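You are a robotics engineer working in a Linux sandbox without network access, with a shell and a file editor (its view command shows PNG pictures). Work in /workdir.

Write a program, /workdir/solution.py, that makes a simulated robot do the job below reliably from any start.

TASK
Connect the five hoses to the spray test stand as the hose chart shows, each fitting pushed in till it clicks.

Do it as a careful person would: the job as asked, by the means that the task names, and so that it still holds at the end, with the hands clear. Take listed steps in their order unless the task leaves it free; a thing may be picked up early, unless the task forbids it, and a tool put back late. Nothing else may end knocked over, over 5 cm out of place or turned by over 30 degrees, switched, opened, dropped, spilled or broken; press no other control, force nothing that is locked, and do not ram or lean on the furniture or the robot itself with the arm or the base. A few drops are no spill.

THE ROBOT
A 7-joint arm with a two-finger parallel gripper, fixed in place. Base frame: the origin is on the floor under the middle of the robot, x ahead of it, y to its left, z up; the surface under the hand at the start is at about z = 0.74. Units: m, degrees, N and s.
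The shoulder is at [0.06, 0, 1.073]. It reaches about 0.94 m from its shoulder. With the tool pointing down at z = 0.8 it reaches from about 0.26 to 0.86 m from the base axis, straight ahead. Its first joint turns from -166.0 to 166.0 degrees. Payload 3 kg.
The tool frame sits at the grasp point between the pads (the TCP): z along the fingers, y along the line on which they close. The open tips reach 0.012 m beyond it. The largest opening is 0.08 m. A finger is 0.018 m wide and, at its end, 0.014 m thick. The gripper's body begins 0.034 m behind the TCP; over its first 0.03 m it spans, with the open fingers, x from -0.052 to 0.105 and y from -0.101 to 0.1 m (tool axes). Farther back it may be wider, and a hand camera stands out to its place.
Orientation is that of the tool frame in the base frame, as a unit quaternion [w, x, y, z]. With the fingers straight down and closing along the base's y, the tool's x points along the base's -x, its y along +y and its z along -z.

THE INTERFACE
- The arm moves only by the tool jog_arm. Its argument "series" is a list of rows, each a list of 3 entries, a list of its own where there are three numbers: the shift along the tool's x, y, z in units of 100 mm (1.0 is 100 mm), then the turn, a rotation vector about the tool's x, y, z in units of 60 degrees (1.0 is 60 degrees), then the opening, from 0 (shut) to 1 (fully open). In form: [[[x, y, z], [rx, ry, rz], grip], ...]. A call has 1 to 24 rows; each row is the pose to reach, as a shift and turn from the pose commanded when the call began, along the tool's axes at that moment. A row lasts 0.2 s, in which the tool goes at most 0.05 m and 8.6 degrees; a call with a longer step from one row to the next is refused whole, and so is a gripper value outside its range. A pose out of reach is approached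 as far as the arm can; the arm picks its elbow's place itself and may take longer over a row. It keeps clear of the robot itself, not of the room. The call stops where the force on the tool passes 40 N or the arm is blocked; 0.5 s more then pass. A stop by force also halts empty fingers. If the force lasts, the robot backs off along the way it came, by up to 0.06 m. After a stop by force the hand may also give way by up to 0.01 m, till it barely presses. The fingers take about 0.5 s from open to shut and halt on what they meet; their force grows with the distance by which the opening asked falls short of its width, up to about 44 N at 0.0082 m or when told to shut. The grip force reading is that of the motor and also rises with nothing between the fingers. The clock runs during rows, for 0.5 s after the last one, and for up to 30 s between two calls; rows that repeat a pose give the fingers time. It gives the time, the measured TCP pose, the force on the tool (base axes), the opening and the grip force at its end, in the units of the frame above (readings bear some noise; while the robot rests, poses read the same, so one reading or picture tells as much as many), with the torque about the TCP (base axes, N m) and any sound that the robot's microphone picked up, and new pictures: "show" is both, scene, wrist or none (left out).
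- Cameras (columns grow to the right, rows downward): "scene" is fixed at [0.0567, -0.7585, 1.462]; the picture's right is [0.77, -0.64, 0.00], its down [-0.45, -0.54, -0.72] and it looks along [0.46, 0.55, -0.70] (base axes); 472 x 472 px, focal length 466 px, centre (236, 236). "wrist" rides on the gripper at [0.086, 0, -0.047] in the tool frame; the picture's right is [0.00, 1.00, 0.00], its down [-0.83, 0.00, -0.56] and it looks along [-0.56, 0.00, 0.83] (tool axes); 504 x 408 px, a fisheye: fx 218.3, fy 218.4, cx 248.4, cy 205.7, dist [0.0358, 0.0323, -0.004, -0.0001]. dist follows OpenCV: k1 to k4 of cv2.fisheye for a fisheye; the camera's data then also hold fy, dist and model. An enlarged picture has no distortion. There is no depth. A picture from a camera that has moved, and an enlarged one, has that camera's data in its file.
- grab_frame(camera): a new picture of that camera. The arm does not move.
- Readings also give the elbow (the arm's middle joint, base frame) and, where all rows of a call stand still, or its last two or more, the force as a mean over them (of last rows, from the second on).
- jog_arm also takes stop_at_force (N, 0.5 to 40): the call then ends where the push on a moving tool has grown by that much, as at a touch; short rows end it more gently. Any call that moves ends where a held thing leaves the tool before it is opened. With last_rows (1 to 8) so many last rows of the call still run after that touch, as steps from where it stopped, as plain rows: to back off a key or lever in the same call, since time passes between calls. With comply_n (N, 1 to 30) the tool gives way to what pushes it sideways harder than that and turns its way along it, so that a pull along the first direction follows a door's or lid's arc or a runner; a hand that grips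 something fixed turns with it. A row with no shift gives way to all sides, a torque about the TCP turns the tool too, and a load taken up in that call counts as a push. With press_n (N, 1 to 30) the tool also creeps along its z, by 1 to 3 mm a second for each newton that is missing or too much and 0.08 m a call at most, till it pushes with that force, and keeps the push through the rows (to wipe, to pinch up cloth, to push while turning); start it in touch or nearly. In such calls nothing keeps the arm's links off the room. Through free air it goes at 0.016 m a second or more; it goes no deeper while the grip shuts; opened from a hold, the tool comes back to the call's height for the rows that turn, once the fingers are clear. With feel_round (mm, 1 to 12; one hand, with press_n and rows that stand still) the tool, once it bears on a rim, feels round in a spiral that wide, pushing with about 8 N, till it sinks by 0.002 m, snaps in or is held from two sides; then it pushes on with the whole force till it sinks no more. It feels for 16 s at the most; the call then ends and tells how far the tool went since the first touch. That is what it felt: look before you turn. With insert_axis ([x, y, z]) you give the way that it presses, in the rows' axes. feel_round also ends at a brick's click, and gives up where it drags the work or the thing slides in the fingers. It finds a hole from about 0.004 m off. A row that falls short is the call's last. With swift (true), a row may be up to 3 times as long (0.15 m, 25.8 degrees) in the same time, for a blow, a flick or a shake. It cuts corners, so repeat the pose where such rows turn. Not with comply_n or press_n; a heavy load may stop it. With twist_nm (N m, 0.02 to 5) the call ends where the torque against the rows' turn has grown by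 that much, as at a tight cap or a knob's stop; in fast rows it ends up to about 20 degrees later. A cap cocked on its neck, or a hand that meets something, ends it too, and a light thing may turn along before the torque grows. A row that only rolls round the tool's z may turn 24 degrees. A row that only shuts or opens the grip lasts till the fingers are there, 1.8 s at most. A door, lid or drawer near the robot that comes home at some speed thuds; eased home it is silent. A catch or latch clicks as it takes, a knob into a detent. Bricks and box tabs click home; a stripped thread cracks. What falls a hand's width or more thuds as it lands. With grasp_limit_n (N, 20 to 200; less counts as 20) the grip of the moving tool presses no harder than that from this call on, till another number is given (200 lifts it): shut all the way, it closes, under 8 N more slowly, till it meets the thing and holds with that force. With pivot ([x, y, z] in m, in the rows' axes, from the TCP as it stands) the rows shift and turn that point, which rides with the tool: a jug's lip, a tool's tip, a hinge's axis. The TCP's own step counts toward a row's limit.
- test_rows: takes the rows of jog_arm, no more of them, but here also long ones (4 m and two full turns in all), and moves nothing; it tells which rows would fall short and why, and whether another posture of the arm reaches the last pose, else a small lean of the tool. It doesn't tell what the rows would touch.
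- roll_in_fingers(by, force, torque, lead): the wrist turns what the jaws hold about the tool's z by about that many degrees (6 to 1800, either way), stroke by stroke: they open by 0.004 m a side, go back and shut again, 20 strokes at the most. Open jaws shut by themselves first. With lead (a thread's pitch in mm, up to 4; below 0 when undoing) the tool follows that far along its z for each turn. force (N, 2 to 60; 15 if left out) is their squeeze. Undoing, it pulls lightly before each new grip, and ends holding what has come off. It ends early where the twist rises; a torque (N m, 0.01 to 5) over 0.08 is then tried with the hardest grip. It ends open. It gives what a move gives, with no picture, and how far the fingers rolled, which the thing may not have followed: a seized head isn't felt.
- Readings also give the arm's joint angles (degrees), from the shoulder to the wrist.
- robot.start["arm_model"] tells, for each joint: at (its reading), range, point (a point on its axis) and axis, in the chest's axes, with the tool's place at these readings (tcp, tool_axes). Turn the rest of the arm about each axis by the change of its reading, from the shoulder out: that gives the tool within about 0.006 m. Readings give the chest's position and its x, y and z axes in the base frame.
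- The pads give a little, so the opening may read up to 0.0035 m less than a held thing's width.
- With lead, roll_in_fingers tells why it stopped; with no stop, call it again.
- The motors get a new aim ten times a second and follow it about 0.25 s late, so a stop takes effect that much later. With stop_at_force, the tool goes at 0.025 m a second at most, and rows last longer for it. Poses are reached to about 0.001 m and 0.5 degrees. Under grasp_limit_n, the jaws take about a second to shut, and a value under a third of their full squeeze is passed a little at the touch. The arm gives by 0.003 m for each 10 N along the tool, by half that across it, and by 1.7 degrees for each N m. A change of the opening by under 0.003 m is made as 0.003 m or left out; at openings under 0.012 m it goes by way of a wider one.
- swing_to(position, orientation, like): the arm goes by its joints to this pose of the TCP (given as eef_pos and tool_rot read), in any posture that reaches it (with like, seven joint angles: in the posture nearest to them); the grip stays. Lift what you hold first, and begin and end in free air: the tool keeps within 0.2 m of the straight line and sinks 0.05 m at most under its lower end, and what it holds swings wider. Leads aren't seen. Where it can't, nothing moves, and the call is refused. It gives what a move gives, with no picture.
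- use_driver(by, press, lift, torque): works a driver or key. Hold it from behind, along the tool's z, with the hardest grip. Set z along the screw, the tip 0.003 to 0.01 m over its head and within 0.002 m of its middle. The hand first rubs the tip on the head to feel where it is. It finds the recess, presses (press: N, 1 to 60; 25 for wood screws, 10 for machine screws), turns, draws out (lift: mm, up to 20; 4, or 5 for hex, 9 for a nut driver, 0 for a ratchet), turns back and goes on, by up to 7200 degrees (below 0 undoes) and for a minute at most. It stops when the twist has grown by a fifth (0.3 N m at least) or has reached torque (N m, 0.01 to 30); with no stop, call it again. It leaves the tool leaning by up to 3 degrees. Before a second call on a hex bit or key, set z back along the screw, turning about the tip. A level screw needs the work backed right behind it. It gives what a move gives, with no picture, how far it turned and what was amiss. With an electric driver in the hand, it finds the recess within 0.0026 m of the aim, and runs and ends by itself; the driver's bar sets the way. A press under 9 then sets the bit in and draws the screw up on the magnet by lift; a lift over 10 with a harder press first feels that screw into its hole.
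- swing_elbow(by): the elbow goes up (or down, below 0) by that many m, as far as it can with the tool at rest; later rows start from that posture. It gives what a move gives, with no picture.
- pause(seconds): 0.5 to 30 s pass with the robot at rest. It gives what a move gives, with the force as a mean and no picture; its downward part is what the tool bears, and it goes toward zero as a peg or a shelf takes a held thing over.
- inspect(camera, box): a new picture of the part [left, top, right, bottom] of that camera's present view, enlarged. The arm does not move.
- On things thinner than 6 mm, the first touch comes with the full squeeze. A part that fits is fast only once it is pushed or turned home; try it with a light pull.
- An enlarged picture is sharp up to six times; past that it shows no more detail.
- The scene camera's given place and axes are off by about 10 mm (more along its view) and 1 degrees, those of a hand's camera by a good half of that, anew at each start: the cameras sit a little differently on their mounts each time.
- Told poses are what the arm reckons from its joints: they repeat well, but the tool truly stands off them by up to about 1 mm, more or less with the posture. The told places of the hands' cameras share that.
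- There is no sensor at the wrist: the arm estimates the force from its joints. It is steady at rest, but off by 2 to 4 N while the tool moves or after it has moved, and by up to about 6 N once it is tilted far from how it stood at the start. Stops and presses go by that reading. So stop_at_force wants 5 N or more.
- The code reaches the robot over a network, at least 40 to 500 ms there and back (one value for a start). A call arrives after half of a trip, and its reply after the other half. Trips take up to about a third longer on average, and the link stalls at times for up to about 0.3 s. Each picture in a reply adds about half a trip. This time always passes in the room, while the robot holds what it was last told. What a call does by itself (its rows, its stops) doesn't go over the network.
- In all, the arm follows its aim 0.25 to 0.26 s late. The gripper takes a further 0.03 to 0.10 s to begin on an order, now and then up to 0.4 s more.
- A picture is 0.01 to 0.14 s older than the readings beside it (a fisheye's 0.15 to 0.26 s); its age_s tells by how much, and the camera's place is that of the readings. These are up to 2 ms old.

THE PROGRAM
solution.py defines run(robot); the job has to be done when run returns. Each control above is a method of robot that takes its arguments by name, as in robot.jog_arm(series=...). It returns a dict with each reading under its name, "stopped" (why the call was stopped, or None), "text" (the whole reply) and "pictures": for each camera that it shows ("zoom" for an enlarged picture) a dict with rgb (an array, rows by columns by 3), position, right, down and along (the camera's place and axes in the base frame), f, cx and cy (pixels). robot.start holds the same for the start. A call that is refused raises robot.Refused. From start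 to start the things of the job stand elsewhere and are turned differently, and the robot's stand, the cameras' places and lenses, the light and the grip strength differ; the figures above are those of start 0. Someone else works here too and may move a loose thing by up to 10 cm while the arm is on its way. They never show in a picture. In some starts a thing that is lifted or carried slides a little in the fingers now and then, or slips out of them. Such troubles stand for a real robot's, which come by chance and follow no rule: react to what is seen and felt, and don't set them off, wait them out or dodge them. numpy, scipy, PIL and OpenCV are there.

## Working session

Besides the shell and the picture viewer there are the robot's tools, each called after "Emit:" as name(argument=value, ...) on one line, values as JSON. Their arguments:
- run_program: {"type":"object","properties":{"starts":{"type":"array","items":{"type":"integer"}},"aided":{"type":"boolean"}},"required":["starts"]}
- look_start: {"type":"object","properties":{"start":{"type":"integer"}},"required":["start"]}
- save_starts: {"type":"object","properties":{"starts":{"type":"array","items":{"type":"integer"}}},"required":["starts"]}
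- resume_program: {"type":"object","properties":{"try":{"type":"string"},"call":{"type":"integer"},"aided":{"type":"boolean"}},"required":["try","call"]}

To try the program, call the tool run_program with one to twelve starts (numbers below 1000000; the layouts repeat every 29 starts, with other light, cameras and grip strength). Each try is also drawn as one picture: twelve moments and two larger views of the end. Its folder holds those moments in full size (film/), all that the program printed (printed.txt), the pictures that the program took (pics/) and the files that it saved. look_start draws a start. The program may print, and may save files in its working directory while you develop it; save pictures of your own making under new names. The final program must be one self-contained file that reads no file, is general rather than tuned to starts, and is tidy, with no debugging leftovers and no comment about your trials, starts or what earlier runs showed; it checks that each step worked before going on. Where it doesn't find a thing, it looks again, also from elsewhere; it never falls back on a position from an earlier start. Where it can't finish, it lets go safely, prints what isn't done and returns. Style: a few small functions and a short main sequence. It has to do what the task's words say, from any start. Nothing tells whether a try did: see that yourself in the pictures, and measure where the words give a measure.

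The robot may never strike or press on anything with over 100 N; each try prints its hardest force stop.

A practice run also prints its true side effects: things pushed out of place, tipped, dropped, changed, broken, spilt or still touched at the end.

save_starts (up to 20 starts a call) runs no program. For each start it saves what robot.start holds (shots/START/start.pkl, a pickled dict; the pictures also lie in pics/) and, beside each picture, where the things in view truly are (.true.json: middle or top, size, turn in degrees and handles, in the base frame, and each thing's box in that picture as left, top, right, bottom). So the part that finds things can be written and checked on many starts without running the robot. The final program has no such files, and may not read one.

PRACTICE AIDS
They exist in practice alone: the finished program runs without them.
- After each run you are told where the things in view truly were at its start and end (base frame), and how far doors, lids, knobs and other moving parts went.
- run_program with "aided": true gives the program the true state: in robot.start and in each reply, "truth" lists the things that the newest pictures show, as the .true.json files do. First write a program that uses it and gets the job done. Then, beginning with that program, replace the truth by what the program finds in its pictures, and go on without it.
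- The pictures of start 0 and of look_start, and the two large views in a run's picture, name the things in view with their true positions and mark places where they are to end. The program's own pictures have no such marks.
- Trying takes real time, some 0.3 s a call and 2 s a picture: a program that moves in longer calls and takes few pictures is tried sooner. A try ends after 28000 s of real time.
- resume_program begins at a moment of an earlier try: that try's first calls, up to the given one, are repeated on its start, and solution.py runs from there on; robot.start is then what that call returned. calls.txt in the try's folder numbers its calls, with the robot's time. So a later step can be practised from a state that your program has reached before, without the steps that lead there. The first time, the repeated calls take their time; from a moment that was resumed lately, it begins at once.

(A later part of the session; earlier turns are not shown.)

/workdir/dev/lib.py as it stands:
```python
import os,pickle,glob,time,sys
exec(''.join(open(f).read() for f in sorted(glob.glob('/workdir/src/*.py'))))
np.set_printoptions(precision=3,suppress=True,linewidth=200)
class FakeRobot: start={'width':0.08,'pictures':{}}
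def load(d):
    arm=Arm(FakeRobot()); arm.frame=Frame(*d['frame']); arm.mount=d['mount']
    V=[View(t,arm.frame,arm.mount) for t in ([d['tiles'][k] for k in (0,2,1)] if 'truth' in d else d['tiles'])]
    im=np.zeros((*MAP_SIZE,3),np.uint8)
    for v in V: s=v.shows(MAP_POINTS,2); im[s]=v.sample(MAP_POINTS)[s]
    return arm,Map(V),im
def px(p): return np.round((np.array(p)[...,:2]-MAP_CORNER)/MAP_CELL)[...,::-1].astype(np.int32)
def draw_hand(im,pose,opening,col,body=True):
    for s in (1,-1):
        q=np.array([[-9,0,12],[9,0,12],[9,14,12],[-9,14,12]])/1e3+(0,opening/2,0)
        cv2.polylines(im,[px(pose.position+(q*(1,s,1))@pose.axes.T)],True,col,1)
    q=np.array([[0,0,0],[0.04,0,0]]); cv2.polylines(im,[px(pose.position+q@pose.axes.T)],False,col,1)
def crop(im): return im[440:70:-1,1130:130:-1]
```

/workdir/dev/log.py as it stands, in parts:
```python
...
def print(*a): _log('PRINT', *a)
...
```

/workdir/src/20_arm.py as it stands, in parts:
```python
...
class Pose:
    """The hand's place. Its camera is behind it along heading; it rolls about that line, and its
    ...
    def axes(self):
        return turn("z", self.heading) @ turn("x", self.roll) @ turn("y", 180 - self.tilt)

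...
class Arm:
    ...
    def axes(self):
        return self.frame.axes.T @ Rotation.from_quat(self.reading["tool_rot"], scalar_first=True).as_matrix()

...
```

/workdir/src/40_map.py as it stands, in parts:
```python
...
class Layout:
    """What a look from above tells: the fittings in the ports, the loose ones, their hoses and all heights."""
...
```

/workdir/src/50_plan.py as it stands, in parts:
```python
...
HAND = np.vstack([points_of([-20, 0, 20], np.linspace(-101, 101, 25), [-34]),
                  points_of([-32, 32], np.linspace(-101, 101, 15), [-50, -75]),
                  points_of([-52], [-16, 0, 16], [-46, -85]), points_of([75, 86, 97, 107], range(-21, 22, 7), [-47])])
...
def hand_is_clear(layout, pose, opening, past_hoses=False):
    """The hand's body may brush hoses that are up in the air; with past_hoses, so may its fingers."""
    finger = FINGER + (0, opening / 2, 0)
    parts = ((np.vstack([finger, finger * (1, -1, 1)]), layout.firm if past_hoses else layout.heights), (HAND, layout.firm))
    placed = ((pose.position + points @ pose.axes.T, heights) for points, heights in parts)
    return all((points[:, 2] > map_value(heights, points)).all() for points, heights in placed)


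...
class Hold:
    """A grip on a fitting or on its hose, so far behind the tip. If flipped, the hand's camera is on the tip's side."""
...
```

View /workdir/tmp/a.png

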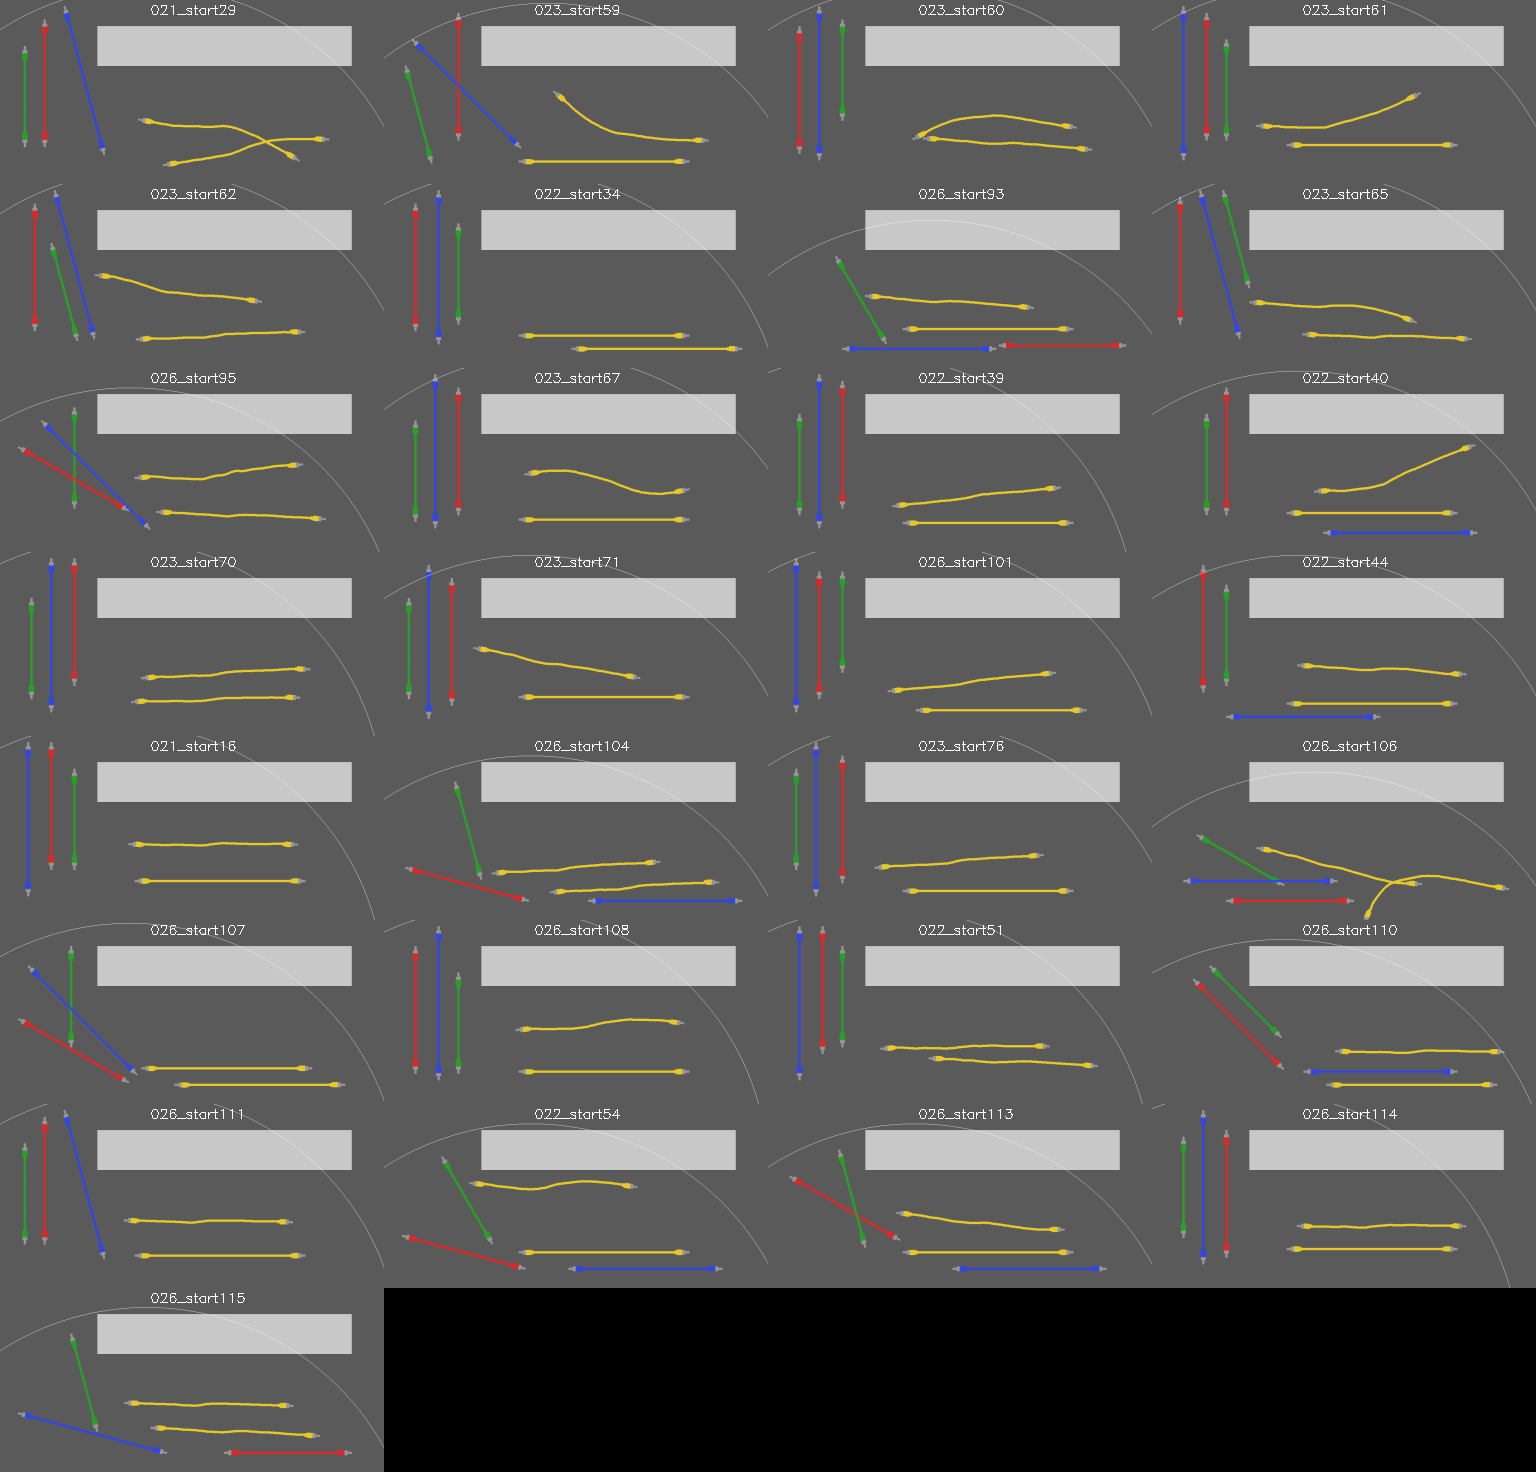

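```bash
cd /workdir; cat src/*.py dev/log.py > solution.py; cp -r src keep/src_v05
```

```text
(no output)
```

Emit:
run_program(starts=[136,124,133,135,139,141,142,144,122,127,131,117])

```text
start 136: the program ran to its end; ended at 822 s after 573 calls; force stops 0; side effects: none; picture: runs/029_start136/film.png
truly, at the start (base frame, m): green hose middle [0.057, 0.552, 0.744]; green hose fitting middle [-0.072, 0.567, 0.748], turned -64.0 degrees; green hose fitting middle [0.187, 0.536, 0.748], turned -65.0 degrees; blue hose middle [0.334, 0.514, 0.743]; blue hose fitting middle [0.123, 0.513, 0.748], turned -80.0 degrees; blue hose fitting middle [0.544, 0.516, 0.748], turned -81.0 degrees; red hose middle [0.409, 0.597, 0.743]; red hose fitting middle [0.238, 0.597, 0.748], turned -76.0 degrees; red hose fitting middle [0.579, 0.597, 0.748], turned -74.0 degrees; yellow hose middle [0.38, 0.558, 0.743]; yellow hose fitting middle [0.148, 0.599, 0.748], turned -95.0 degrees; yellow hose fitting middle [0.612, 0.516, 0.748], turned -94.0 degrees; yellow hose middle [0.428, 0.417, 0.743]; yellow hose fitting middle [0.195, 0.384, 0.748], turned -77.0 degrees; yellow hose fitting middle [0.661, 0.45, 0.748], turned -76.0 degrees
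truly, at the end (base frame, m): green hose middle [0.105, 0.55, 0.772]; green hose fitting middle [0.06, 0.62, 0.776], turned 0.0 degrees; green hose fitting middle [0.15, 0.62, 0.776], turned 0.0 degrees; blue hose middle [0.325, 0.528, 0.76]; blue hose fitting middle [0.45, 0.62, 0.776], turned 71.0 degrees; blue hose fitting middle [0.2, 0.62, 0.776], turned -179.0 degrees; red hose middle [0.408, 0.54, 0.763]; red hose fitting middle [0.5, 0.62, 0.776], turned 0.0 degrees; red hose fitting middle [0.32, 0.62, 0.776], turned 1.0 degrees; yellow hose middle [0.12, 0.523, 0.756]; yellow hose fitting middle [-0.03, 0.62, 0.776], turned -6.0 degrees; yellow hose fitting middle [0.27, 0.62, 0.776], turned -42.0 degrees; yellow hose middle [0.483, 0.509, 0.754]; yellow hose fitting middle [0.37, 0.62, 0.776], turned 2.0 degrees; yellow hose fitting middle [0.6, 0.62, 0.776], turned -127.0 degrees

start 124: the program ran to its end; ended at 661 s after 471 calls; force stops 0; side effects: none; picture: runs/029_start124/film.png
truly, at the start (base frame, m): green hose middle [0.213, 0.596, 0.747]; green hose fitting middle [0.098, 0.656, 0.748], turned -25.0 degrees; green hose fitting middle [0.314, 0.515, 0.748], turned -6.0 degrees; blue hose middle [0.202, 0.604, 0.745]; blue hose fitting middle [-0.003, 0.563, 0.748], turned -80.0 degrees; blue hose fitting middle [0.404, 0.661, 0.748], turned 73.0 degrees; red hose middle [0.502, 0.535, 0.744]; red hose fitting middle [0.388, 0.412, 0.748], turned 136.0 degrees; red hose fitting middle [0.648, 0.613, 0.748], turned -76.0 degrees; yellow hose middle [0.267, 0.633, 0.743]; yellow hose fitting middle [0.033, 0.622, 0.748], turned -81.0 degrees; yellow hose fitting middle [0.501, 0.659, 0.748], turned -78.0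 degrees; yellow hose middle [0.335, 0.432, 0.743]; yellow hose fitting middle [0.099, 0.442, 0.748], turned -87.0 degrees; yellow hose fitting middle [0.57, 0.423, 0.748], turned -87.0 degrees
truly, at the end (base frame, m): green hose middle [0.103, 0.601, 0.767]; green hose fitting middle [0.15, 0.67, 0.776], turned 127.0 degrees; green hose fitting middle [0.06, 0.67, 0.776], turned 179.0 degrees; blue hose middle [0.326, 0.577, 0.76]; blue hose fitting middle [0.45, 0.67, 0.776], turned 32.0 degrees; blue hose fitting middle [0.2, 0.67, 0.776], turned -178.0 degrees; red hose middle [0.411, 0.591, 0.768]; red hose fitting middle [0.32, 0.67, 0.776], turned 180.0 degrees; red hose fitting middle [0.5, 0.67, 0.776], turned 178.0 degrees; yellow hose middle [0.484, 0.559, 0.755]; yellow hose fitting middle [0.6, 0.67, 0.776], turned 1.0 degrees; yellow hose fitting middle [0.37, 0.67, 0.776], turned -5.0 degrees; yellow hose middle [0.118, 0.572, 0.757]; yellow hose fitting middle [-0.03, 0.67, 0.776], turned -8.0 degrees; yellow hose fitting middle [0.27, 0.67, 0.776], turned 83.0 degrees

start 133: the program ran to its end; ended at 880 s after 524 calls; force stops 0; side effects: none; picture: runs/029_start133/film.png
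truly, at the start (base frame, m): green hose middle [0.005, 0.575, 0.744]; green hose fitting middle [-0.12, 0.611, 0.748], turned 79.0 degrees; green hose fitting middle [0.123, 0.522, 0.748], turned -121.0 degrees; blue hose middle [0.284, 0.599, 0.743]; blue hose fitting middle [0.078, 0.642, 0.748], turned -94.0 degrees; blue hose fitting middle [0.49, 0.556, 0.748], turned -94.0 degrees; red hose middle [0.464, 0.613, 0.746]; red hose fitting middle [0.309, 0.546, 0.748], turned 35.0 degrees; red hose fitting middle [0.63, 0.648, 0.748], turned -60.0 degrees; yellow hose middle [0.136, 0.48, 0.743]; yellow hose fitting middle [-0.099, 0.464, 0.748], turned -81.0 degrees; yellow hose fitting middle [0.371, 0.496, 0.748], turned -80.0 degrees; yellow hose middle [0.314, 0.421, 0.743]; yellow hose fitting middle [0.079, 0.406, 0.748], turned -81.0 degrees; yellow hose fitting middle [0.549, 0.436, 0.748], turned -80.0 degrees
truly, at the end (base frame, m): green hose middle [0.053, 0.601, 0.767]; green hose fitting middle [0.1, 0.67, 0.776], turned 16.0 degrees; green hose fitting middle [0.01, 0.67, 0.776], turned 179.0 degrees; blue hose middle [0.275, 0.577, 0.76]; blue hose fitting middle [0.15, 0.67, 0.776], turned 2.0 degrees; blue hose fitting middle [0.4, 0.669, 0.776], turned -52.0 degrees; red hose middle [0.358, 0.589, 0.763]; red hose fitting middle [0.27, 0.67, 0.776], turned 0.0 degrees; red hose fitting middle [0.45, 0.669, 0.776], turned -1.0 degrees; yellow hose middle [0.433, 0.559, 0.755]; yellow hose fitting middle [0.32, 0.67, 0.776], turned 1.0 degrees; yellow hose fitting middle [0.55, 0.67, 0.776], turned -45.0 degrees; yellow hose middle [0.068, 0.572, 0.757]; yellow hose fitting middle [-0.08, 0.669, 0.777], turned -12.0 degrees; yellow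 hose fitting middle [0.22, 0.67, 0.776], turned 19.0 degrees

start 135: the program ran to its end; ended at 960 s after 563 calls; force stops 0; side effects: none; picture: runs/029_start135/film.png
truly, at the start (base frame, m): green hose middle [-0.019, 0.631, 0.744]; green hose fitting middle [-0.149, 0.641, 0.748], turned -52.0 degrees; green hose fitting middle [0.111, 0.622, 0.748], turned -34.0 degrees; blue hose middle [0.195, 0.634, 0.743]; blue hose fitting middle [-0.008, 0.577, 0.748], turned -65.0 degrees; blue hose fitting middle [0.395, 0.698, 0.748], turned -65.0 degrees; red hose middle [0.416, 0.652, 0.746]; red hose fitting middle [0.256, 0.71, 0.748], turned -27.0 degrees; red hose fitting middle [0.581, 0.614, 0.748], turned -87.0 degrees; yellow hose middle [0.071, 0.529, 0.745]; yellow hose fitting middle [-0.158, 0.586, 0.748], turned -104.0 degrees; yellow hose fitting middle [0.301, 0.482, 0.748], turned -4.0 degrees; yellow hose middle [0.339, 0.479, 0.743]; yellow hose fitting middle [0.155, 0.38, 0.748], turned -23.0 degrees; yellow hose fitting middle [0.567, 0.469, 0.748], turned -99.0 degrees
truly, at the end (base frame, m): green hose middle [0.004, 0.651, 0.767]; green hose fitting middle [-0.04, 0.72, 0.776], turned -1.0 degrees; green hose fitting middle [0.05, 0.72, 0.776], turned -106.0 degrees; blue hose middle [0.226, 0.628, 0.759]; blue hose fitting middle [0.1, 0.72, 0.776], turned 2.0 degrees; blue hose fitting middle [0.35, 0.72, 0.776], turned -178.0 degrees; red hose middle [0.308, 0.64, 0.764]; red hose fitting middle [0.4, 0.72, 0.776], turned 0.0 degrees; red hose fitting middle [0.22, 0.72, 0.776], turned 0.0 degrees; yellow hose middle [0.383, 0.609, 0.754]; yellow hose fitting middle [0.5, 0.72, 0.776], turned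 64.0 degrees; yellow hose fitting middle [0.27, 0.72, 0.776], turned -177.0 degrees; yellow hose middle [0.019, 0.622, 0.756]; yellow hose fitting middle [-0.13, 0.72, 0.776], turned 5.0 degrees; yellow hose fitting middle [0.17, 0.72, 0.776], turned -63.0 degrees

start 139: the program ran to its end; ended at 864 s after 476 calls; force stops 0; side effects: none; picture: runs/029_start139/film.png
truly, at the start (base frame, m): green hose middle [0.05, 0.601, 0.744]; green hose fitting middle [-0.08, 0.605, 0.748], turned -58.0 degrees; green hose fitting middle [0.181, 0.598, 0.748], turned -59.0 degrees; blue hose middle [0.268, 0.553, 0.743]; blue hose fitting middle [0.058, 0.564, 0.748], turned -84.0 degrees; blue hose fitting middle [0.479, 0.542, 0.748], turned -84.0 degrees; red hose middle [0.424, 0.613, 0.743]; red hose fitting middle [0.255, 0.639, 0.748], turned -85.0 degrees; red hose fitting middle [0.592, 0.586, 0.748], turned -83.0 degrees; yellow hose middle [0.231, 0.514, 0.743]; yellow hose fitting middle [-0.004, 0.529, 0.748], turned -88.0 degrees; yellow hose fitting middle [0.467, 0.499, 0.748], turned -88.0 degrees; yellow hose middle [0.416, 0.481, 0.743]; yellow hose fitting middle [0.18, 0.481, 0.748], turned -85.0 degrees; yellow hose fitting middle [0.651, 0.481, 0.748], turned -84.0 degrees
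truly, at the end (base frame, m): green hose middle [0.104, 0.6, 0.768]; green hose fitting middle [0.06, 0.67, 0.775], turned 1.0 degrees; green hose fitting middle [0.15, 0.67, 0.776], turned 0.0 degrees; blue hose middle [0.326, 0.578, 0.76]; blue hose fitting middle [0.2, 0.67, 0.776], turned 1.0 degrees; blue hose fitting middle [0.45, 0.67, 0.776], turned -77.0 degrees; red hose middle [0.408, 0.589, 0.764]; red hose fitting middle [0.32, 0.671, 0.776], turned 0.0 degrees; red hose fitting middle [0.5, 0.67, 0.776], turned -1.0 degrees; yellow hose middle [0.483, 0.56, 0.754]; yellow hose fitting middle [0.37, 0.671, 0.776], turned 19.0 degrees; yellow hose fitting middle [0.6, 0.671, 0.776], turned -177.0 degrees; yellow hose middle [0.119, 0.572, 0.757]; yellow hose fitting middle [0.27, 0.67, 0.776], turned 83.0 degrees; yellow hose fitting middle [-0.03, 0.67, 0.776], turned 173.0 degrees

start 141: the program ran to its end; ended at 881 s after 524 calls; force stops 0; side effects: none; picture: runs/029_start141/film.png
truly, at the start (base frame, m): green hose middle [0.037, 0.636, 0.746]; green hose fitting middle [-0.09, 0.658, 0.748], turned -55.0 degrees; green hose fitting middle [0.15, 0.576, 0.748], turned -41.0 degrees; blue hose middle [0.28, 0.547, 0.743]; blue hose fitting middle [0.072, 0.541, 0.748], turned -86.0 degrees; blue hose fitting middle [0.477, 0.608, 0.748], turned -52.0 degrees; red hose middle [0.407, 0.619, 0.743]; red hose fitting middle [0.237, 0.612, 0.748], turned -75.0 degrees; red hose fitting middle [0.578, 0.626, 0.748], turned -73.0 degrees; yellow hose middle [0.067, 0.633, 0.743]; yellow hose fitting middle [-0.167, 0.637, 0.748], turned -87.0 degrees; yellow hose fitting middle [0.301, 0.63, 0.748], turned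 -85.0 degrees; yellow hose middle [0.415, 0.496, 0.743]; yellow hose fitting middle [0.186, 0.441, 0.748], turned -73.0 degrees; yellow hose fitting middle [0.642, 0.558, 0.748], turned -70.0 degrees
truly, at the end (base frame, m): green hose middle [0.054, 0.601, 0.766]; green hose fitting middle [0.1, 0.67, 0.776], turned 143.0 degrees; green hose fitting middle [0.01, 0.669, 0.776], turned 179.0 degrees; blue hose middle [0.275, 0.578, 0.76]; blue hose fitting middle [0.4, 0.67, 0.776], turned 98.0 degrees; blue hose fitting middle [0.15, 0.67, 0.776], turned -179.0 degrees; red hose middle [0.358, 0.589, 0.762]; red hose fitting middle [0.27, 0.67, 0.776], turned 1.0 degrees; red hose fitting middle [0.45, 0.67, 0.776], turned -100.0 degrees; yellow hose middle [0.434, 0.559, 0.754]; yellow hose fitting middle [0.55, 0.67, 0.776], turned 5.0 degrees; yellow hose fitting middle [0.32, 0.67, 0.776], turned -177.0 degrees; yellow hose middle [0.069, 0.572, 0.757]; yellow hose fitting middle [0.22, 0.67, 0.776], turned -176.0 degrees; yellow hose fitting middle [-0.08, 0.67, 0.776], turned 172.0 degrees

start 142: the program ran to its end; ended at 753 s after 517 calls; force stops 0; side effects: none; picture: runs/029_start142/film.png
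truly, at the start (base frame, m): green hose middle [0.021, 0.62, 0.744]; green hose fitting middle [-0.109, 0.617, 0.748], turned -55.0 degrees; green hose fitting middle [0.152, 0.624, 0.748], turned -57.0 degrees; blue hose middle [0.374, 0.541, 0.743]; blue hose fitting middle [0.164, 0.537, 0.748], turned -80.0 degrees; blue hose fitting middle [0.585, 0.545, 0.748], turned -80.0 degrees; red hose middle [0.493, 0.632, 0.743]; red hose fitting middle [0.324, 0.654, 0.748], turned -83.0 degrees; red hose fitting middle [0.662, 0.61, 0.748], turned -82.0 degrees; yellow hose middle [0.197, 0.518, 0.743]; yellow hose fitting middle [-0.037, 0.547, 0.748], turned -93.0 degrees; yellow hose fitting middle [0.431, 0.499, 0.748], turned -85.0 degrees; yellow hose middle [0.406, 0.477, 0.743]; yellow hose fitting middle [0.171, 0.471, 0.748], turned -88.0 degrees; yellow hose fitting middle [0.642, 0.483, 0.748], turned -86.0 degrees
truly, at the end (base frame, m): green hose middle [0.053, 0.6, 0.768]; green hose fitting middle [0.1, 0.67, 0.776], turned 179.0 degrees; green hose fitting middle [0.01, 0.669, 0.776], turned 180.0 degrees; blue hose middle [0.276, 0.578, 0.76]; blue hose fitting middle [0.15, 0.67, 0.776], turned 3.0 degrees; blue hose fitting middle [0.4, 0.67, 0.776], turned 30.0 degrees; red hose middle [0.358, 0.59, 0.763]; red hose fitting middle [0.45, 0.67, 0.776], turned 119.0 degrees; red hose fitting middle [0.27, 0.67, 0.776], turned -179.0 degrees; yellow hose middle [0.433, 0.559, 0.755]; yellow hose fitting middle [0.32, 0.67, 0.776], turned 2.0 degrees; yellow hose fitting middle [0.55, 0.67, 0.776], turned -93.0 degrees; yellow hose middle [0.068, 0.573, 0.757]; yellow hose fitting middle [-0.08, 0.67, 0.776], turned -6.0 degrees; yellow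 hose fitting middle [0.22, 0.67, 0.776], turned 18.0 degrees

start 144: the program ran to its end; ended at 748 s after 531 calls; force stops 0; side effects: none; picture: runs/029_start144/film.png
truly, at the start (base frame, m): green hose middle [-0.012, 0.598, 0.744]; green hose fitting middle [-0.138, 0.566, 0.748], turned -42.0 degrees; green hose fitting middle [0.115, 0.631, 0.748], turned -44.0 degrees; blue hose middle [0.257, 0.581, 0.743]; blue hose fitting middle [0.048, 0.604, 0.748], turned -87.0 degrees; blue hose fitting middle [0.466, 0.559, 0.748], turned -87.0 degrees; red hose middle [0.442, 0.59, 0.743]; red hose fitting middle [0.274, 0.621, 0.748], turned -86.0 degrees; red hose fitting middle [0.609, 0.558, 0.748], turned -85.0 degrees; yellow hose middle [0.187, 0.527, 0.743]; yellow hose fitting middle [-0.048, 0.531, 0.748], turned -86.0 degrees; yellow hose fitting middle [0.423, 0.523, 0.748], turned -85.0 degrees; yellow hose middle [0.267, 0.444, 0.743]; yellow hose fitting middle [0.032, 0.456, 0.748], turned -88.0 degrees; yellow hose fitting middle [0.502, 0.433, 0.748], turned -87.0 degrees
truly, at the end (base frame, m): green hose middle [0.053, 0.601, 0.767]; green hose fitting middle [0.01, 0.67, 0.776], turned -2.0 degrees; green hose fitting middle [0.1, 0.67, 0.776], turned -160.0 degrees; blue hose middle [0.276, 0.578, 0.76]; blue hose fitting middle [0.15, 0.67, 0.776], turned 1.0 degrees; blue hose fitting middle [0.4, 0.67, 0.776], turned -96.0 degrees; red hose middle [0.358, 0.59, 0.763]; red hose fitting middle [0.27, 0.671, 0.776], turned 179.0 degrees; red hose fitting middle [0.45, 0.671, 0.776], turned -180.0 degrees; yellow hose middle [0.434, 0.56, 0.755]; yellow hose fitting middle [0.55, 0.671, 0.776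], turned 0.0 degrees; yellow hose fitting middle [0.32, 0.671, 0.776], turned 0.0 degrees; yellow hose middle [0.068, 0.573, 0.757]; yellow hose fitting middle [-0.08, 0.67, 0.776], turned 1.0 degrees; yellow hose fitting middle [0.22, 0.671, 0.776], turned -166.0 degrees

start 122: the program ran to its end; ended at 721 s after 491 calls; force stops 0; side effects: none; picture: runs/029_start122/film.png
truly, at the start (base frame, m): green hose middle [-0.007, 0.664, 0.744]; green hose fitting middle [-0.136, 0.685, 0.748], turned -66.0 degrees; green hose fitting middle [0.121, 0.644, 0.748], turned -67.0 degrees; blue hose middle [0.228, 0.582, 0.743]; blue hose fitting middle [0.019, 0.604, 0.748], turned -86.0 degrees; blue hose fitting middle [0.438, 0.561, 0.748], turned -87.0 degrees; red hose middle [0.416, 0.679, 0.743]; red hose fitting middle [0.246, 0.667, 0.748], turned -72.0 degrees; red hose fitting middle [0.586, 0.691, 0.748], turned -70.0 degrees; yellow hose middle [0.054, 0.573, 0.743]; yellow hose fitting middle [-0.181, 0.589, 0.748], turned -89.0 degrees; yellow hose fitting middle [0.289, 0.557, 0.748], turned -88.0 degrees; yellow hose middle [0.215, 0.513, 0.743]; yellow hose fitting middle [-0.02, 0.532, 0.748], turned -89.0 degrees; yellow hose fitting middle [0.45, 0.494, 0.748], turned -89.0 degrees
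truly, at the end (base frame, m): green hose middle [0.003, 0.651, 0.768]; green hose fitting middle [0.05, 0.72, 0.776], turned -4.0 degrees; green hose fitting middle [-0.04, 0.72, 0.776], turned 179.0 degrees; blue hose middle [0.226, 0.628, 0.759]; blue hose fitting middle [0.35, 0.72, 0.776], turned 148.0 degrees; blue hose fitting middle [0.1, 0.72, 0.776], turned -178.0 degrees; red hose middle [0.309, 0.639, 0.763]; red hose fitting middle [0.4, 0.72, 0.776], turned 63.0 degrees; red hose fitting middle [0.22, 0.72, 0.776], turned -180.0 degrees; yellow hose middle [0.384, 0.609, 0.755]; yellow hose fitting middle [0.27, 0.72, 0.776], turned 1.0 degrees; yellow hose fitting middle [0.5, 0.72, 0.776], turned -135.0 degrees; yellow hose middle [0.02, 0.622, 0.756]; yellow hose fitting middle [0.17, 0.72, 0.776], turned -71.0 degrees; yellow hose fitting middle [-0.13, 0.72, 0.776], turned 178.0 degrees

start 127: the program ran to its end; ended at 1100 s after 649 calls; force stops 2, the hardest at 236 N; side effects: none; picture: runs/029_start127/film.png
truly, at the start (base frame, m): green hose middle [0.592, -0.084, 0.744]; green hose fitting middle [0.582, 0.046, 0.748], turned -120.0 degrees; green hose fitting middle [0.601, -0.214, 0.748], turned -108.0 degrees; blue hose middle [0.584, -0.268, 0.745]; blue hose fitting middle [0.55, -0.061, 0.748], turned -155.0 degrees; blue hose fitting middle [0.596, -0.477, 0.748], turned -86.0 degrees; red hose middle [0.568, -0.499, 0.743]; red hose fitting middle [0.61, -0.335, 0.748], turned 170.0 degrees; red hose fitting middle [0.54, -0.668, 0.748], turned -172.0 degrees; yellow hose middle [0.504, -0.294, 0.745]; yellow hose fitting middle [0.456, -0.067, 0.748], turned -178.0 degrees; yellow hose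 fitting middle [0.588, -0.514, 0.749], turned 1.0 degrees; yellow hose middle [0.454, -0.385, 0.743]; yellow hose fitting middle [0.429, -0.15, 0.748], turned -167.0 degrees; yellow hose fitting middle [0.48, -0.619, 0.748], turned -162.0 degrees
truly, at the end (base frame, m): green hose middle [0.55, -0.053, 0.768]; green hose fitting middle [0.62, -0.01, 0.776], turned -95.0 degrees; green hose fitting middle [0.62, -0.1, 0.776], turned 94.0 degrees; blue hose middle [0.529, -0.277, 0.763]; blue hose fitting middle [0.62, -0.15, 0.776], turned 92.0 degrees; blue hose fitting middle [0.62, -0.4, 0.776], turned -78.0 degrees; red hose middle [0.54, -0.358, 0.764]; red hose fitting middle [0.62, -0.45, 0.776], turned -90.0 degrees; red hose fitting middle [0.62, -0.27, 0.776], turned -91.0 degrees; yellow hose middle [0.508, -0.434, 0.754]; yellow hose fitting middle [0.62, -0.55, 0.776], turned 12.0 degrees; yellow hose fitting middle [0.62, -0.32, 0.776], turned 92.0 degrees; yellow hose middle [0.522, -0.068, 0.757]; yellow hose fitting middle [0.62, -0.22, 0.776], turned 143.0 degrees; yellow hose fitting middle [0.62, 0.08, 0.776], turned 90.0 degrees

start 131: the program ran to its end; ended at 906 s after 513 calls; force stops 0; side effects: none; picture: runs/029_start131/film.png
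truly, at the start (base frame, m): green hose middle [0.524, -0.058, 0.744]; green hose fitting middle [0.506, 0.072, 0.748], turned -131.0 degrees; green hose fitting middle [0.542, -0.187, 0.748], turned -124.0 degrees; blue hose middle [0.598, -0.133, 0.743]; blue hose fitting middle [0.607, 0.077, 0.748], turned -173.0 degrees; blue hose fitting middle [0.588, -0.344, 0.748], turned -174.0 degrees; red hose middle [0.563, -0.432, 0.743]; red hose fitting middle [0.52, -0.267, 0.748], turned -154.0 degrees; red hose fitting middle [0.606, -0.597, 0.748], turned -151.0 degrees; yellow hose middle [0.43, -0.172, 0.745]; yellow hose fitting middle [0.365, 0.052, 0.748], turned -161.0 degrees; yellow hose fitting middle [0.546, -0.372, 0.754], turned -6.0 degrees; yellow hose middle [0.472, -0.251, 0.743]; yellow hose fitting middle [0.483, -0.016, 0.748], turned -176.0 degrees; yellow hose fitting middle [0.459, -0.486, 0.748], turned -174.0 degrees
truly, at the end (base frame, m): green hose middle [0.551, -0.053, 0.767]; green hose fitting middle [0.62, -0.01, 0.776], turned -92.0 degrees; green hose fitting middle [0.62, -0.1, 0.776], turned 146.0 degrees; blue hose middle [0.528, -0.276, 0.759]; blue hose fitting middle [0.62, -0.4, 0.776], turned 1.0 degrees; blue hose fitting middle [0.62, -0.15, 0.776], turned 92.0 degrees; red hose middle [0.54, -0.358, 0.763]; red hose fitting middle [0.62, -0.45, 0.776], turned -11.0 degrees; red hose fitting middle [0.62, -0.27, 0.776], turned 90.0 degrees; yellow hose middle [0.522, -0.068, 0.757]; yellow hose fitting middle [0.62, -0.22, 0.776], turned 169.0 degrees; yellow hose fitting middle [0.62, 0.08, 0.776], turned 84.0 degrees; yellow hose middle [0.509, -0.433, 0.754]; yellow hose fitting middle [0.62, -0.32, 0.776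], turned -89.0 degrees; yellow hose fitting middle [0.62, -0.55, 0.776], turned 115.0 degrees

start 117: the program ran to its end; ended at 867 s after 502 calls; force stops 0; side effects: none; picture: runs/029_start117/film.png
truly, at the start (base frame, m): green hose middle [0.581, 0.068, 0.744]; green hose fitting middle [0.61, 0.195, 0.748], turned -147.0 degrees; green hose fitting middle [0.552, -0.059, 0.748], turned -173.0 degrees; blue hose middle [0.553, -0.279, 0.743]; blue hose fitting middle [0.596, -0.073, 0.748], turned 180.0 degrees; blue hose fitting middle [0.507, -0.484, 0.748], turned 179.0 degrees; red hose middle [0.575, -0.453, 0.746]; red hose fitting middle [0.517, -0.293, 0.749], turned -61.0 degrees; red hose fitting middle [0.609, -0.62, 0.748], turned -155.0 degrees; yellow hose middle [0.417, -0.163, 0.743]; yellow hose fitting middle [0.372, 0.067, 0.748], turned -166.0 degrees; yellow hose fitting middle [0.447, -0.396, 0.748], turned -163.0 degrees; yellow hose middle [0.438, -0.239, 0.745]; yellow hose fitting middle [0.54, -0.034, 0.748], turned 134.0 degrees; yellow hose fitting middle [0.405, -0.469, 0.748], turned 3.0 degrees
truly, at the end (base frame, m): green hose middle [0.551, -0.003, 0.766]; green hose fitting middle [0.62, -0.05, 0.776], turned -91.0 degrees; green hose fitting middle [0.62, 0.04, 0.776], turned 93.0 degrees; blue hose middle [0.528, -0.226, 0.759]; blue hose fitting middle [0.62, -0.35, 0.776], turned -86.0 degrees; blue hose fitting middle [0.62, -0.1, 0.776], turned 98.0 degrees; red hose middle [0.54, -0.308, 0.763]; red hose fitting middle [0.62, -0.4, 0.776], turned -86.0 degrees; red hose fitting middle [0.62, -0.22, 0.776], turned 88.0 degrees; yellow hose middle [0.509, -0.384, 0.754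]; yellow hose fitting middle [0.62, -0.27, 0.776], turned -87.0 degrees; yellow hose fitting middle [0.62, -0.5, 0.776], turned -172.0 degrees; yellow hose middle [0.522, -0.019, 0.756]; yellow hose fitting middle [0.62, 0.13, 0.776], turned -98.0 degrees; yellow hose fitting middle [0.62, -0.17, 0.776], turned -164.0 degrees
```

```bash
cd /workdir; cut -c1-230 runs/029_start127/log.txt; grep -H "PRINT S\|thud\|passed\|False" runs/029_start*/log.txt | grep -v start127 | cut -c1-200
```

```text
  30    42      jog_arm P(-269.7,-340.2,13.2|0,0,0) F [-3.  2.  5.] w0.0 row 13: changed by as much as was asked; the comma 
  30    42 table 0.7405 seen 0.7393
  30    42 survey [0.6304 0.0798 0.7405] -0.03 [-0.0026  0.0002 -0.0003 -0.0003 -0.0017  0.0086]
  37    49 LAYOUT 2 plugged  loose g(-25,-315,-85) g(-48,-13,94) b(-85,-121,109) b(-29,-579,-84) r(-11,-395,70) r(-92,-769,-100) y(-174,-126,94) y(-201,-209,96) y(-146,-720,-85) y(-32,-615,-69)
  37    49 shift_hose yellow(-174,-126,h94,f0.89) s31 t0 k0 c0.10 -> P(-260.0,-529.0,13.0|-90,0,0)
  62    98 LAYOUT 4 plugged  loose g(-25,-315,-85) g(-48,-13,94) b(-85,-121,109) b(-29,-579,-84) r(-10,-395,70) r(-91,-769,-99) y(-201,-210,94) y(-250,-48,88) y(-258,-560,-91) y(-146,-720,-85)
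  62    98 shift_hose red(-91,-769,h-99,f0.91) s89 t0 k0 c0.30 -> P(50.0,140.0,13.0|0,0,0)
  86   141 LAYOUT 6 plugged  loose g(-25,-315,-85) g(-48,-13,94) b(-80,-122,99) b(-30,-582,-91) r(-246,129,-172) r(136,140,-1) y(-250,-47,88) y(-201,-210,94) y(-258,-560,-91) y(-146,-720,-85)
  86   141 rake_out green(-48,-13,h94,f0.94) s60 t0 k0 P(-29.1,-71.7,15.7|0,25,0) P(-115.0,-71.7,15.7|0,25,0)
 103   170 LAYOUT 8 plugged  loose g(-20,-285,-80) g(-171,-36,139) b(-81,-123,99) b(-30,-582,-91) r(-246,142,178) r(135,152,4) y(-201,-209,94) y(-250,-48,88) y(-258,-559,-91) y(-146,-720,-85)
 103   170 shift_hose green(-171,-36,h139,f0.94) s31 t0 k0 c0.19 -> P(69.0,220.0,13.0|0,0,0)
 127   212 LAYOUT 10 plugged  loose g(-199,214,178) g(101,220,4) b(-85,-123,101) b(-30,-581,-91) r(-246,138,-175) r(136,152,4) y(-250,-48,88) y(-201,-210,95) y(-258,-560,-91) y(-145,-720,-84)
 127   212 shift_hose blue(-85,-123,h101,f0.94) s69 t-10 k30 c0.31 -> P(-300.0,190.0,14.4|90,-10,0)
 131   222      jog_arm P(-73.1,-192.0,86.4|127,-10,0) F [-1. -1. -0.] w27.5 row 3: passed its limit at 236 N (the readings are 
 131   222 PRINT Setback: stopped in row 3: the force on the tool passed its limit at 236 N (the readings are from after the stop); the commanded pose is now the measured one
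 137   228 LAYOUT 12 plugged  loose g(-200,214,178) g(101,220,4) b(-85,-123,101) b(-30,-582,-91) r(-246,138,-175) r(135,152,4) y(-250,-48,88) y(-201,-210,94) y(-258,-560,-91) y(-146,-720,-85)
 137   228 shift_hose blue(-85,-123,h101,f0.94) s69 t-10 k30 c0.33 -> P(-300.0,150.0,14.4|90,-10,0)
 141   237      jog_arm P(-73.2,-190.6,85.4|128,-10,0) F [-1. -1.  0.] w27.5 row 3: passed its limit at 185 N (the readings are 
 141   237 PRINT Setback: stopped in row 3: the force on the tool passed its limit at 185 N (the readings are from after the stop); the commanded pose is now the measured one
 147   243 LAYOUT 14 plugged  loose g(-200,214,178) g(100,220,4) b(-86,-123,101) b(-30,-582,-91) r(-246,138,-175) r(135,148,-1) y(-250,-48,88) y(-201,-210,94) y(-258,-560,-91) y(-146,-720,-85)
 147   243 rake_out blue(-30,-582,h-91,f0.92) s60 t0 k0 P(-13.9,-525.4,14.4|0,10,0) P(-115.0,-525.4,14.4|0,10,0)
 153   255 PRINT Setback: something lies under the fingers
 161   263 LAYOUT 16 plugged  loose g(-200,214,178) g(101,220,4) b(-86,-123,101) b(-30,-582,-91) r(-246,142,178) r(135,148,-1) y(-250,-47,88) y(-201,-210,95) y(-258,-560,-91) y(-146,-720,-85)
 161   263 shift_hose yellow(-201,-210,h95,f0.87) s31 t0 k0 c0.19 -> P(-300.0,-649.0,13.0|-90,0,0)
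 185   312 LAYOUT 18 plugged  loose g(-200,214,177) g(101,220,4) b(-85,-122,100) b(-30,-581,-91) r(-246,138,-175) r(135,152,4) y(-309,-166,94) y(-250,-47,88) y(-258,-560,-91) y(-299,-678,-91)
 185   312 shift_hose blue(-85,-122,h100,f0.94) s79 t-10 k30 c0.68 -> P(-280.0,180.0,14.4|90,-10,0)
 208   354 LAYOUT 20 plugged  loose g(-200,214,178) g(101,220,4) b(-265,-202,-85) b(-276,259,88) r(-246,142,178) r(135,152,4) y(-309,-166,94) y(-250,-48,88) y(-258,-560,-91) y(-299,-678,-91)
 208   354 plug yellow(-258,-560,h-91,f0.87) s31 t0 k0 9 (0, 0)
 236   408      home True 11.3 [ 0.3 -0.2] 5 7 9 12 13 17 15 14 14 3 [-3. -4. -3.] j6 58
 244   416 LAYOUT 22 plugged 9y13.5 loose g(-200,214,178) g(101,220,4) b(-265,-203,-85) b(-276,258,88) r(-246,138,-175) r(135,148,-1) y(-152,-214,88) y(-309,-166,94) y(-299,-679,-91)
 244   416 plug yellow(-152,-214,h88,f0.89) s31 t0 k0 6 (0, 0)
 268   459      home True 11.1 [ 0.2 -0.4] 4 9 10 12 15 17 16 16 0 [-1. -4. -4.] j6 36
 276   467 LAYOUT 24 plugged 6y12.5 9y13.0 loose g(-200,214,178) g(101,220,4) b(-265,-203,-85) b(-276,258,88) r(-246,138,-175) r(135,151,4) y(-309,-166,94) y(-299,-679,-91)
 276   467 plug red(-246,138,h-175,f0.93) s31 t0 k0 8 (0, 0)
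 308   528      home True 12.0 [ 0.1 -0.2] 6 6 8 11 12 16 19 17 16 17 3 [-3. -5. -6.] j6 44
 316   536 LAYOUT 26 plugged 6y12.5 8r13.5 9y13.0 loose g(-200,214,177) g(101,220,4) b(-265,-203,-85) b(-276,258,88) r(-165,-258,88) y(-309,-166,94) y(-299,-679,-91)
 316   536 plug red(-165,-258,h88,f0.92) s31 t0 k0 5 (0, 0)
 338   575      home True 12.4 [-0.2 -0.5] 5 6 9 11 13 15 19 16 16 19 2 [-2. -2. -5.] j6 35
 346   584 LAYOUT 28 plugged 5r13.5 6y12.5 8r13.5 9y13.0 loose g(-200,214,178) g(101,220,4) b(-265,-203,-85) b(-276,258,88) y(-309,-166,94) y(-299,-679,-91)
 346   584 plug blue(-265,-203,h-85,f0.93) s31 t0 k0 7 (0, 0)
 377   639      home True 11.5 [0.4 0. ] 7 7 9 12 15 16 19 17 16 18 2 [-2. -6. -4.] j6 40
 385   647 LAYOUT 30 plugged 5r13.5 6y12.5 7b13.0 8r13.0 9y13.0 loose g(-200,214,178) g(101,220,4) b(-176,-129,94) y(-309,-166,94) y(-299,-678,-91)
 385   647 plug blue(-176,-129,h94,f0.93) s32 t10 k0 3 (10, 0)
 400   679      jog_arm P(-34.7,-230.4,42.6|0,9,0) F [-0. -1. -1.] w14.7 row 7: changed by as much as was asked; the comman 
 405   694      jog_arm P(-25.1,-225.6,48.1|0,9,0) F [-8. -1. -0.] w14.7 row 4: it sank and bears again, or is held from tw 
 421   710      home False 13.7 [5.  4.5] 4 9 13 1 4 10 13 16 18 21 24 24 26 26 28 29 26 29 33 2 [-3. -0. -2.] j6 14
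 421   710 pull_out blue(-176,-129,h94,f0.93) s32 t10 k0
 426   727 PRINT Setback: the fitting did not click
 433   734 LAYOUT 32 plugged 5r13.0 6y12.5 7b13.0 8r13.0 9y12.5 loose g(-200,214,178) g(101,220,4) b(-140,-119,84) y(-309,-166,94) y(-299,-679,-91)
 433   734 plug blue(-140,-119,h84,f0.94) s32 t10 k0 3 (10, 0)
 447   764      jog_arm P(-33.3,-230.4,42.6|0,10,0) F [ 0. -1. -0.] w14.5 row 8: changed by as much as was asked; the comman 
 452   781      jog_arm P(-24.4,-225.2,49.6|0,9,0) F [-8. -1. -0.] w14.5 row 4: it sank and bears again, or is held from tw 
 467   796      home False 13.4 [5.  6.4] 4 8 14 0 3 9 12 15 19 23 26 27 28 28 31 32 32 34 7 [-8. -1. -3.] j6 15
 467   796 pull_out blue(-140,-119,h84,f0.94) s32 t10 k0
 472   812 PRINT Setback: the fitting did not click
 479   819 LAYOUT 34 plugged 5r13.0 6y12.5 7b13.0 8r13.0 9y12.5 loose g(-200,214,177) g(101,220,4) b(-151,-161,70) y(-309,-166,94) y(-299,-679,-91)
 479   819 plug blue(-151,-161,h70,f0.93) s32 t10 k0 3 (10, 0)
 504   861      home True 12.1 [-0.4 -0.7] 4 4 8 11 12 15 15 15 15 3 [-4. -2. -4.] j6 14
 512   870 LAYOUT 36 plugged 3b12.5 5r13.0 6y12.5 7b13.5 8r13.0 9y13.0 loose g(-200,214,178) g(101,220,4) y(-309,-167,94) y(-299,-679,-91)
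 512   870 plug green(-200,214,h178,f0.94) s32 t10 k0 2 (10, 0)
 542   927      home True 10.7 [ 0.3 -0.4] 4 7 10 13 17 19 15 15 4 [-5. -2. -1.] j6 15
 550   936 LAYOUT 38 plugged 2g12.0 3b12.5 5r13.0 6y12.5 7b13.0 8r13.0 9y13.0 loose g(-168,14,103) y(-309,-166,94) y(-299,-679,-91)
 550   936 plug green(-168,14,h103,f0.93) s35 t26 k0 1 (26, 0)
 573   975      home True 10.7 [-0. -0.] 7 9 12 13 16 15 16 19 2 [-3. -4. -3.] j6 7
 581   984 LAYOUT 40 plugged 1g12.5 2g11.5 3b12.5 5r13.0 6y12.5 7b13.0 8r12.5 9y12.5 loose y(-309,-166,94) y(-299,-679,-91)
 581   984 plug yellow(-299,-679,h-91,f0.81) s31 t0 k0 4 (0, 0)
 610  1042      home True 11.1 [0.5 0.3] 5 7 11 12 12 17 14 14 2 [-3. -4. -3.] j6 42
 618  1051 LAYOUT 42 plugged 1g12.5 2g12.0 3b12.5 4y12.5 5r13.0 6y12.0 7b12.5 8r12.5 9y12.5 loose y(-155,110,88)
 618  1051 plug yellow(-155,110,h88,f0.81) s32 t10 k0 0 (10, 0)
 641  1090      home True 12.1 [-0.  -0.3] 5 7 10 13 16 15 15 14 14 4 [-5. -0. -3.] j6 13
 649  1099 LAYOUT 44 plugged 0y13.0 1g13.0 2g12.0 3b12.5 4y12.5 5r13.0 6y12.5 7b13.5 8r13.0 9y13.0 loose 
 649  1099 PRINT All five hoses are connected.
runs/029_start133/log.txt:  73   120 PRINT Setback: a pose is out of reach
runs/029_start133/log.txt:  99   175 PRINT Setback: a pose is out of reach
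runs/029_start133/log.txt: 125   231 PRINT Setback: a pose is out of reach
runs/029_start135/log.txt: 403   679      home False 7.3 [ -0.4 -10.2] 5 11 15 1 14 17 23 25 26 27 30 30 32 34 1 [-2. -1. -8.] j6 30
runs/029_start135/log.txt: 412   703 PRINT Setback: the fitting did not click
runs/029_start136/log.txt: 530   763 PRINT Setback: stopped in row 12: the arm was blocked (arm near the robot's body); the commanded pose is now the measured one
runs/029_start141/log.txt: 137   239 PRINT Setback: a pose is out of reach
runs/029_start144/log.txt:  75   100 PRINT Setback: a pose is out of reach
runs/029_start144/log.txt: 139   206 PRINT Setback: a pose is out of reach
runs/029_start144/log.txt: 150   220 PRINT Setback: a pose is out of reach
runs/029_start144/log.txt: 161   234 PRINT Setback: a pose is out of reach
```

```bash
cd /workdir; for s in 133 141 144 136 135; do echo == $s; grep survey runs/029_start$s/log.txt | cut -c1-50; grep -B2 "Setback" runs/029_start$s/log.txt | grep -v LAYOUT | cut -c1-200; done; grep -B5 "home False" runs/029_start135/log.txt | cut -c1-200; cat > tmp/c.py <<'E'
exec(open('/workdir/dev/lib.py').read())
arm,seen,im=load(pickle.load(open('runs/029_start127/map010.pkl','rb'))); lay=Layout(seen)
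f=[e for e in lay.loose if e.colour=='blue' and e.tip[1]>-0.2][0]
for s in (0.07,0.08):
  p=Hold(f,s,-10,False,30).pose; print(p)
  for q in (p,Pose(np.array([-0.0731,-0.192,0.0144]),p.heading,-10),Pose(np.array([-0.0731,-0.192,0.0144]),127,-10)):
    pts=q.position+HAND@q.axes.T; pts=pts[pts[:,2]<0.135]
    d=np.hypot(np.maximum(0.008-pts[:,0],0),np.maximum(-0.136-pts[:,1],0)); print(d.min(),pts[d.argmin()],hand_is_clear(lay,q,0.02))
E
python tmp/c.py
```

```text
== 133
  30    41 survey [-0.0802  0.68    0.7406] 90.01 
  61    89 shift_hose red(-146,-370,h125,f0.94) s31 t0 k0 c0.14 -> P(-208.0,270.1,13.0|75,0,0)
  73   120 PRINT Setback: a pose is out of reach
  85   146 shift_hose red(-319,-90,h113,f0.93) s31 t0 k0 c0.14 -> P(-208.0,270.1,13.0|75,0,0)
  99   175 PRINT Setback: a pose is out of reach
 111   202 shift_hose red(-108,-102,h79,f0.92) s31 t0 k0 c0.14 -> P(-208.0,270.1,13.0|75,0,0)
 125   231 PRINT Setback: a pose is out of reach
== 141
  30    42 survey [-0.08    0.6794  0.7407] 90.03 
 124   208 shift_hose red(-127,-678,h-93,f0.91) s31 t0 k0 c0.15 -> P(-208.0,280.1,13.0|75,0,0)
 137   239 PRINT Setback: a pose is out of reach
== 144
  30    34 survey [-0.0801  0.6797  0.7406] 89.99 
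  61    72 shift_hose red(-125,-710,h-100,f0.90) s31 t0 k0 c0.13 -> P(-208.0,270.1,13.0|75,0,0)
  75   100 PRINT Setback: a pose is out of reach
--
 134   197 plug yellow(-265,-144,h-96,f0.88) s33 t18 k0 9 (18, 0)
 139   206 PRINT Setback: a pose is out of reach
 145   212 plug yellow(-265,-144,h-96,f0.89) s33 t18 k0 9 (18, 0)
 150   220 PRINT Setback: a pose is out of reach
 156   226 plug yellow(-265,-144,h-96,f0.88) s33 t18 k0 9 (18, 0)
 161   234 PRINT Setback: a pose is out of reach
== 136
  30    35 survey [-0.0301  0.6288  0.7404] 89.99 
 520   742 plug yellow(-161,121,h88,f0.84) s32 t10 k0 0 (10, 0)
 530   763      jog_arm P(-46.8,3.5,73.8|3,9,0) F [ 2. -1. -2.] w14.7 row 12: the arm was blocked (arm near the robot's  
 530   763 PRINT Setback: stopped in row 12: the arm was blocked (arm near the robot's body); the commanded pose is now the measured one
== 135
  30    42 survey [-0.1304  0.7299  0.7408] 89.97 
 403   679      home False 7.3 [ -0.4 -10.2] 5 11 15 1 14 17 23 25 26 27 30 30 32 34 1 [-2. -1. -8.] j6 30
 403   679 pull_out green(-293,21,h-152,f0.91) s32 t10 k0
 412   703 PRINT Setback: the fitting did not click
 336   551 plug blue(-153,-118,h88,f0.92) s32 t10 k0 3 (10, 0)
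 358   589      home True 12.1 [-0.  -0.7] 6 8 11 16 19 21 22 19 20 0 [-1.  1. -5.] j6 29
 366   598 LAYOUT 24 plugged 3b11.5 5r12.5 6y11.5 7b12.0 8r12.0 9y11.5 loose g(-293,21,-152) g(-63,213,49) y(-364,-269,154) y(-264,-720,-99)
 366   598 plug green(-293,21,h-152,f0.91) s32 t10 k0 2 (10, 0)
 387   648      jog_arm P(-33.7,-179.6,42.6|0,9,0) F [-2.  0.  1.] w14.6 row 7: changed by as much as was asked; the comman 
 403   679      home False 7.3 [ -0.4 -10.2] 5 11 15 1 14 17 23 25 26 27 30 30 32 34 1 [-2. -1. -8.] j6 30
Pose(position=array([-0.072, -0.191,  0.014]), heading=np.float64(128.09999999999997), tilt=-10, roll=0.0)
0.003863113321006084 [ 0.016 -0.14   0.051] False
0.004532876520471907 [ 0.015 -0.141  0.051] False
0.003990952275363217 [ 0.004 -0.127  0.048] False
Pose(position=array([-0.071, -0.201,  0.014]), heading=np.float64(128.09999999999997), tilt=-10, roll=0.0)
0.0030758074510714647 [ 0.005 -0.134  0.048] False
0.004532876520471907 [ 0.015 -0.141  0.051] False
0.003990952275363217 [ 0.004 -0.127  0.048] False
```

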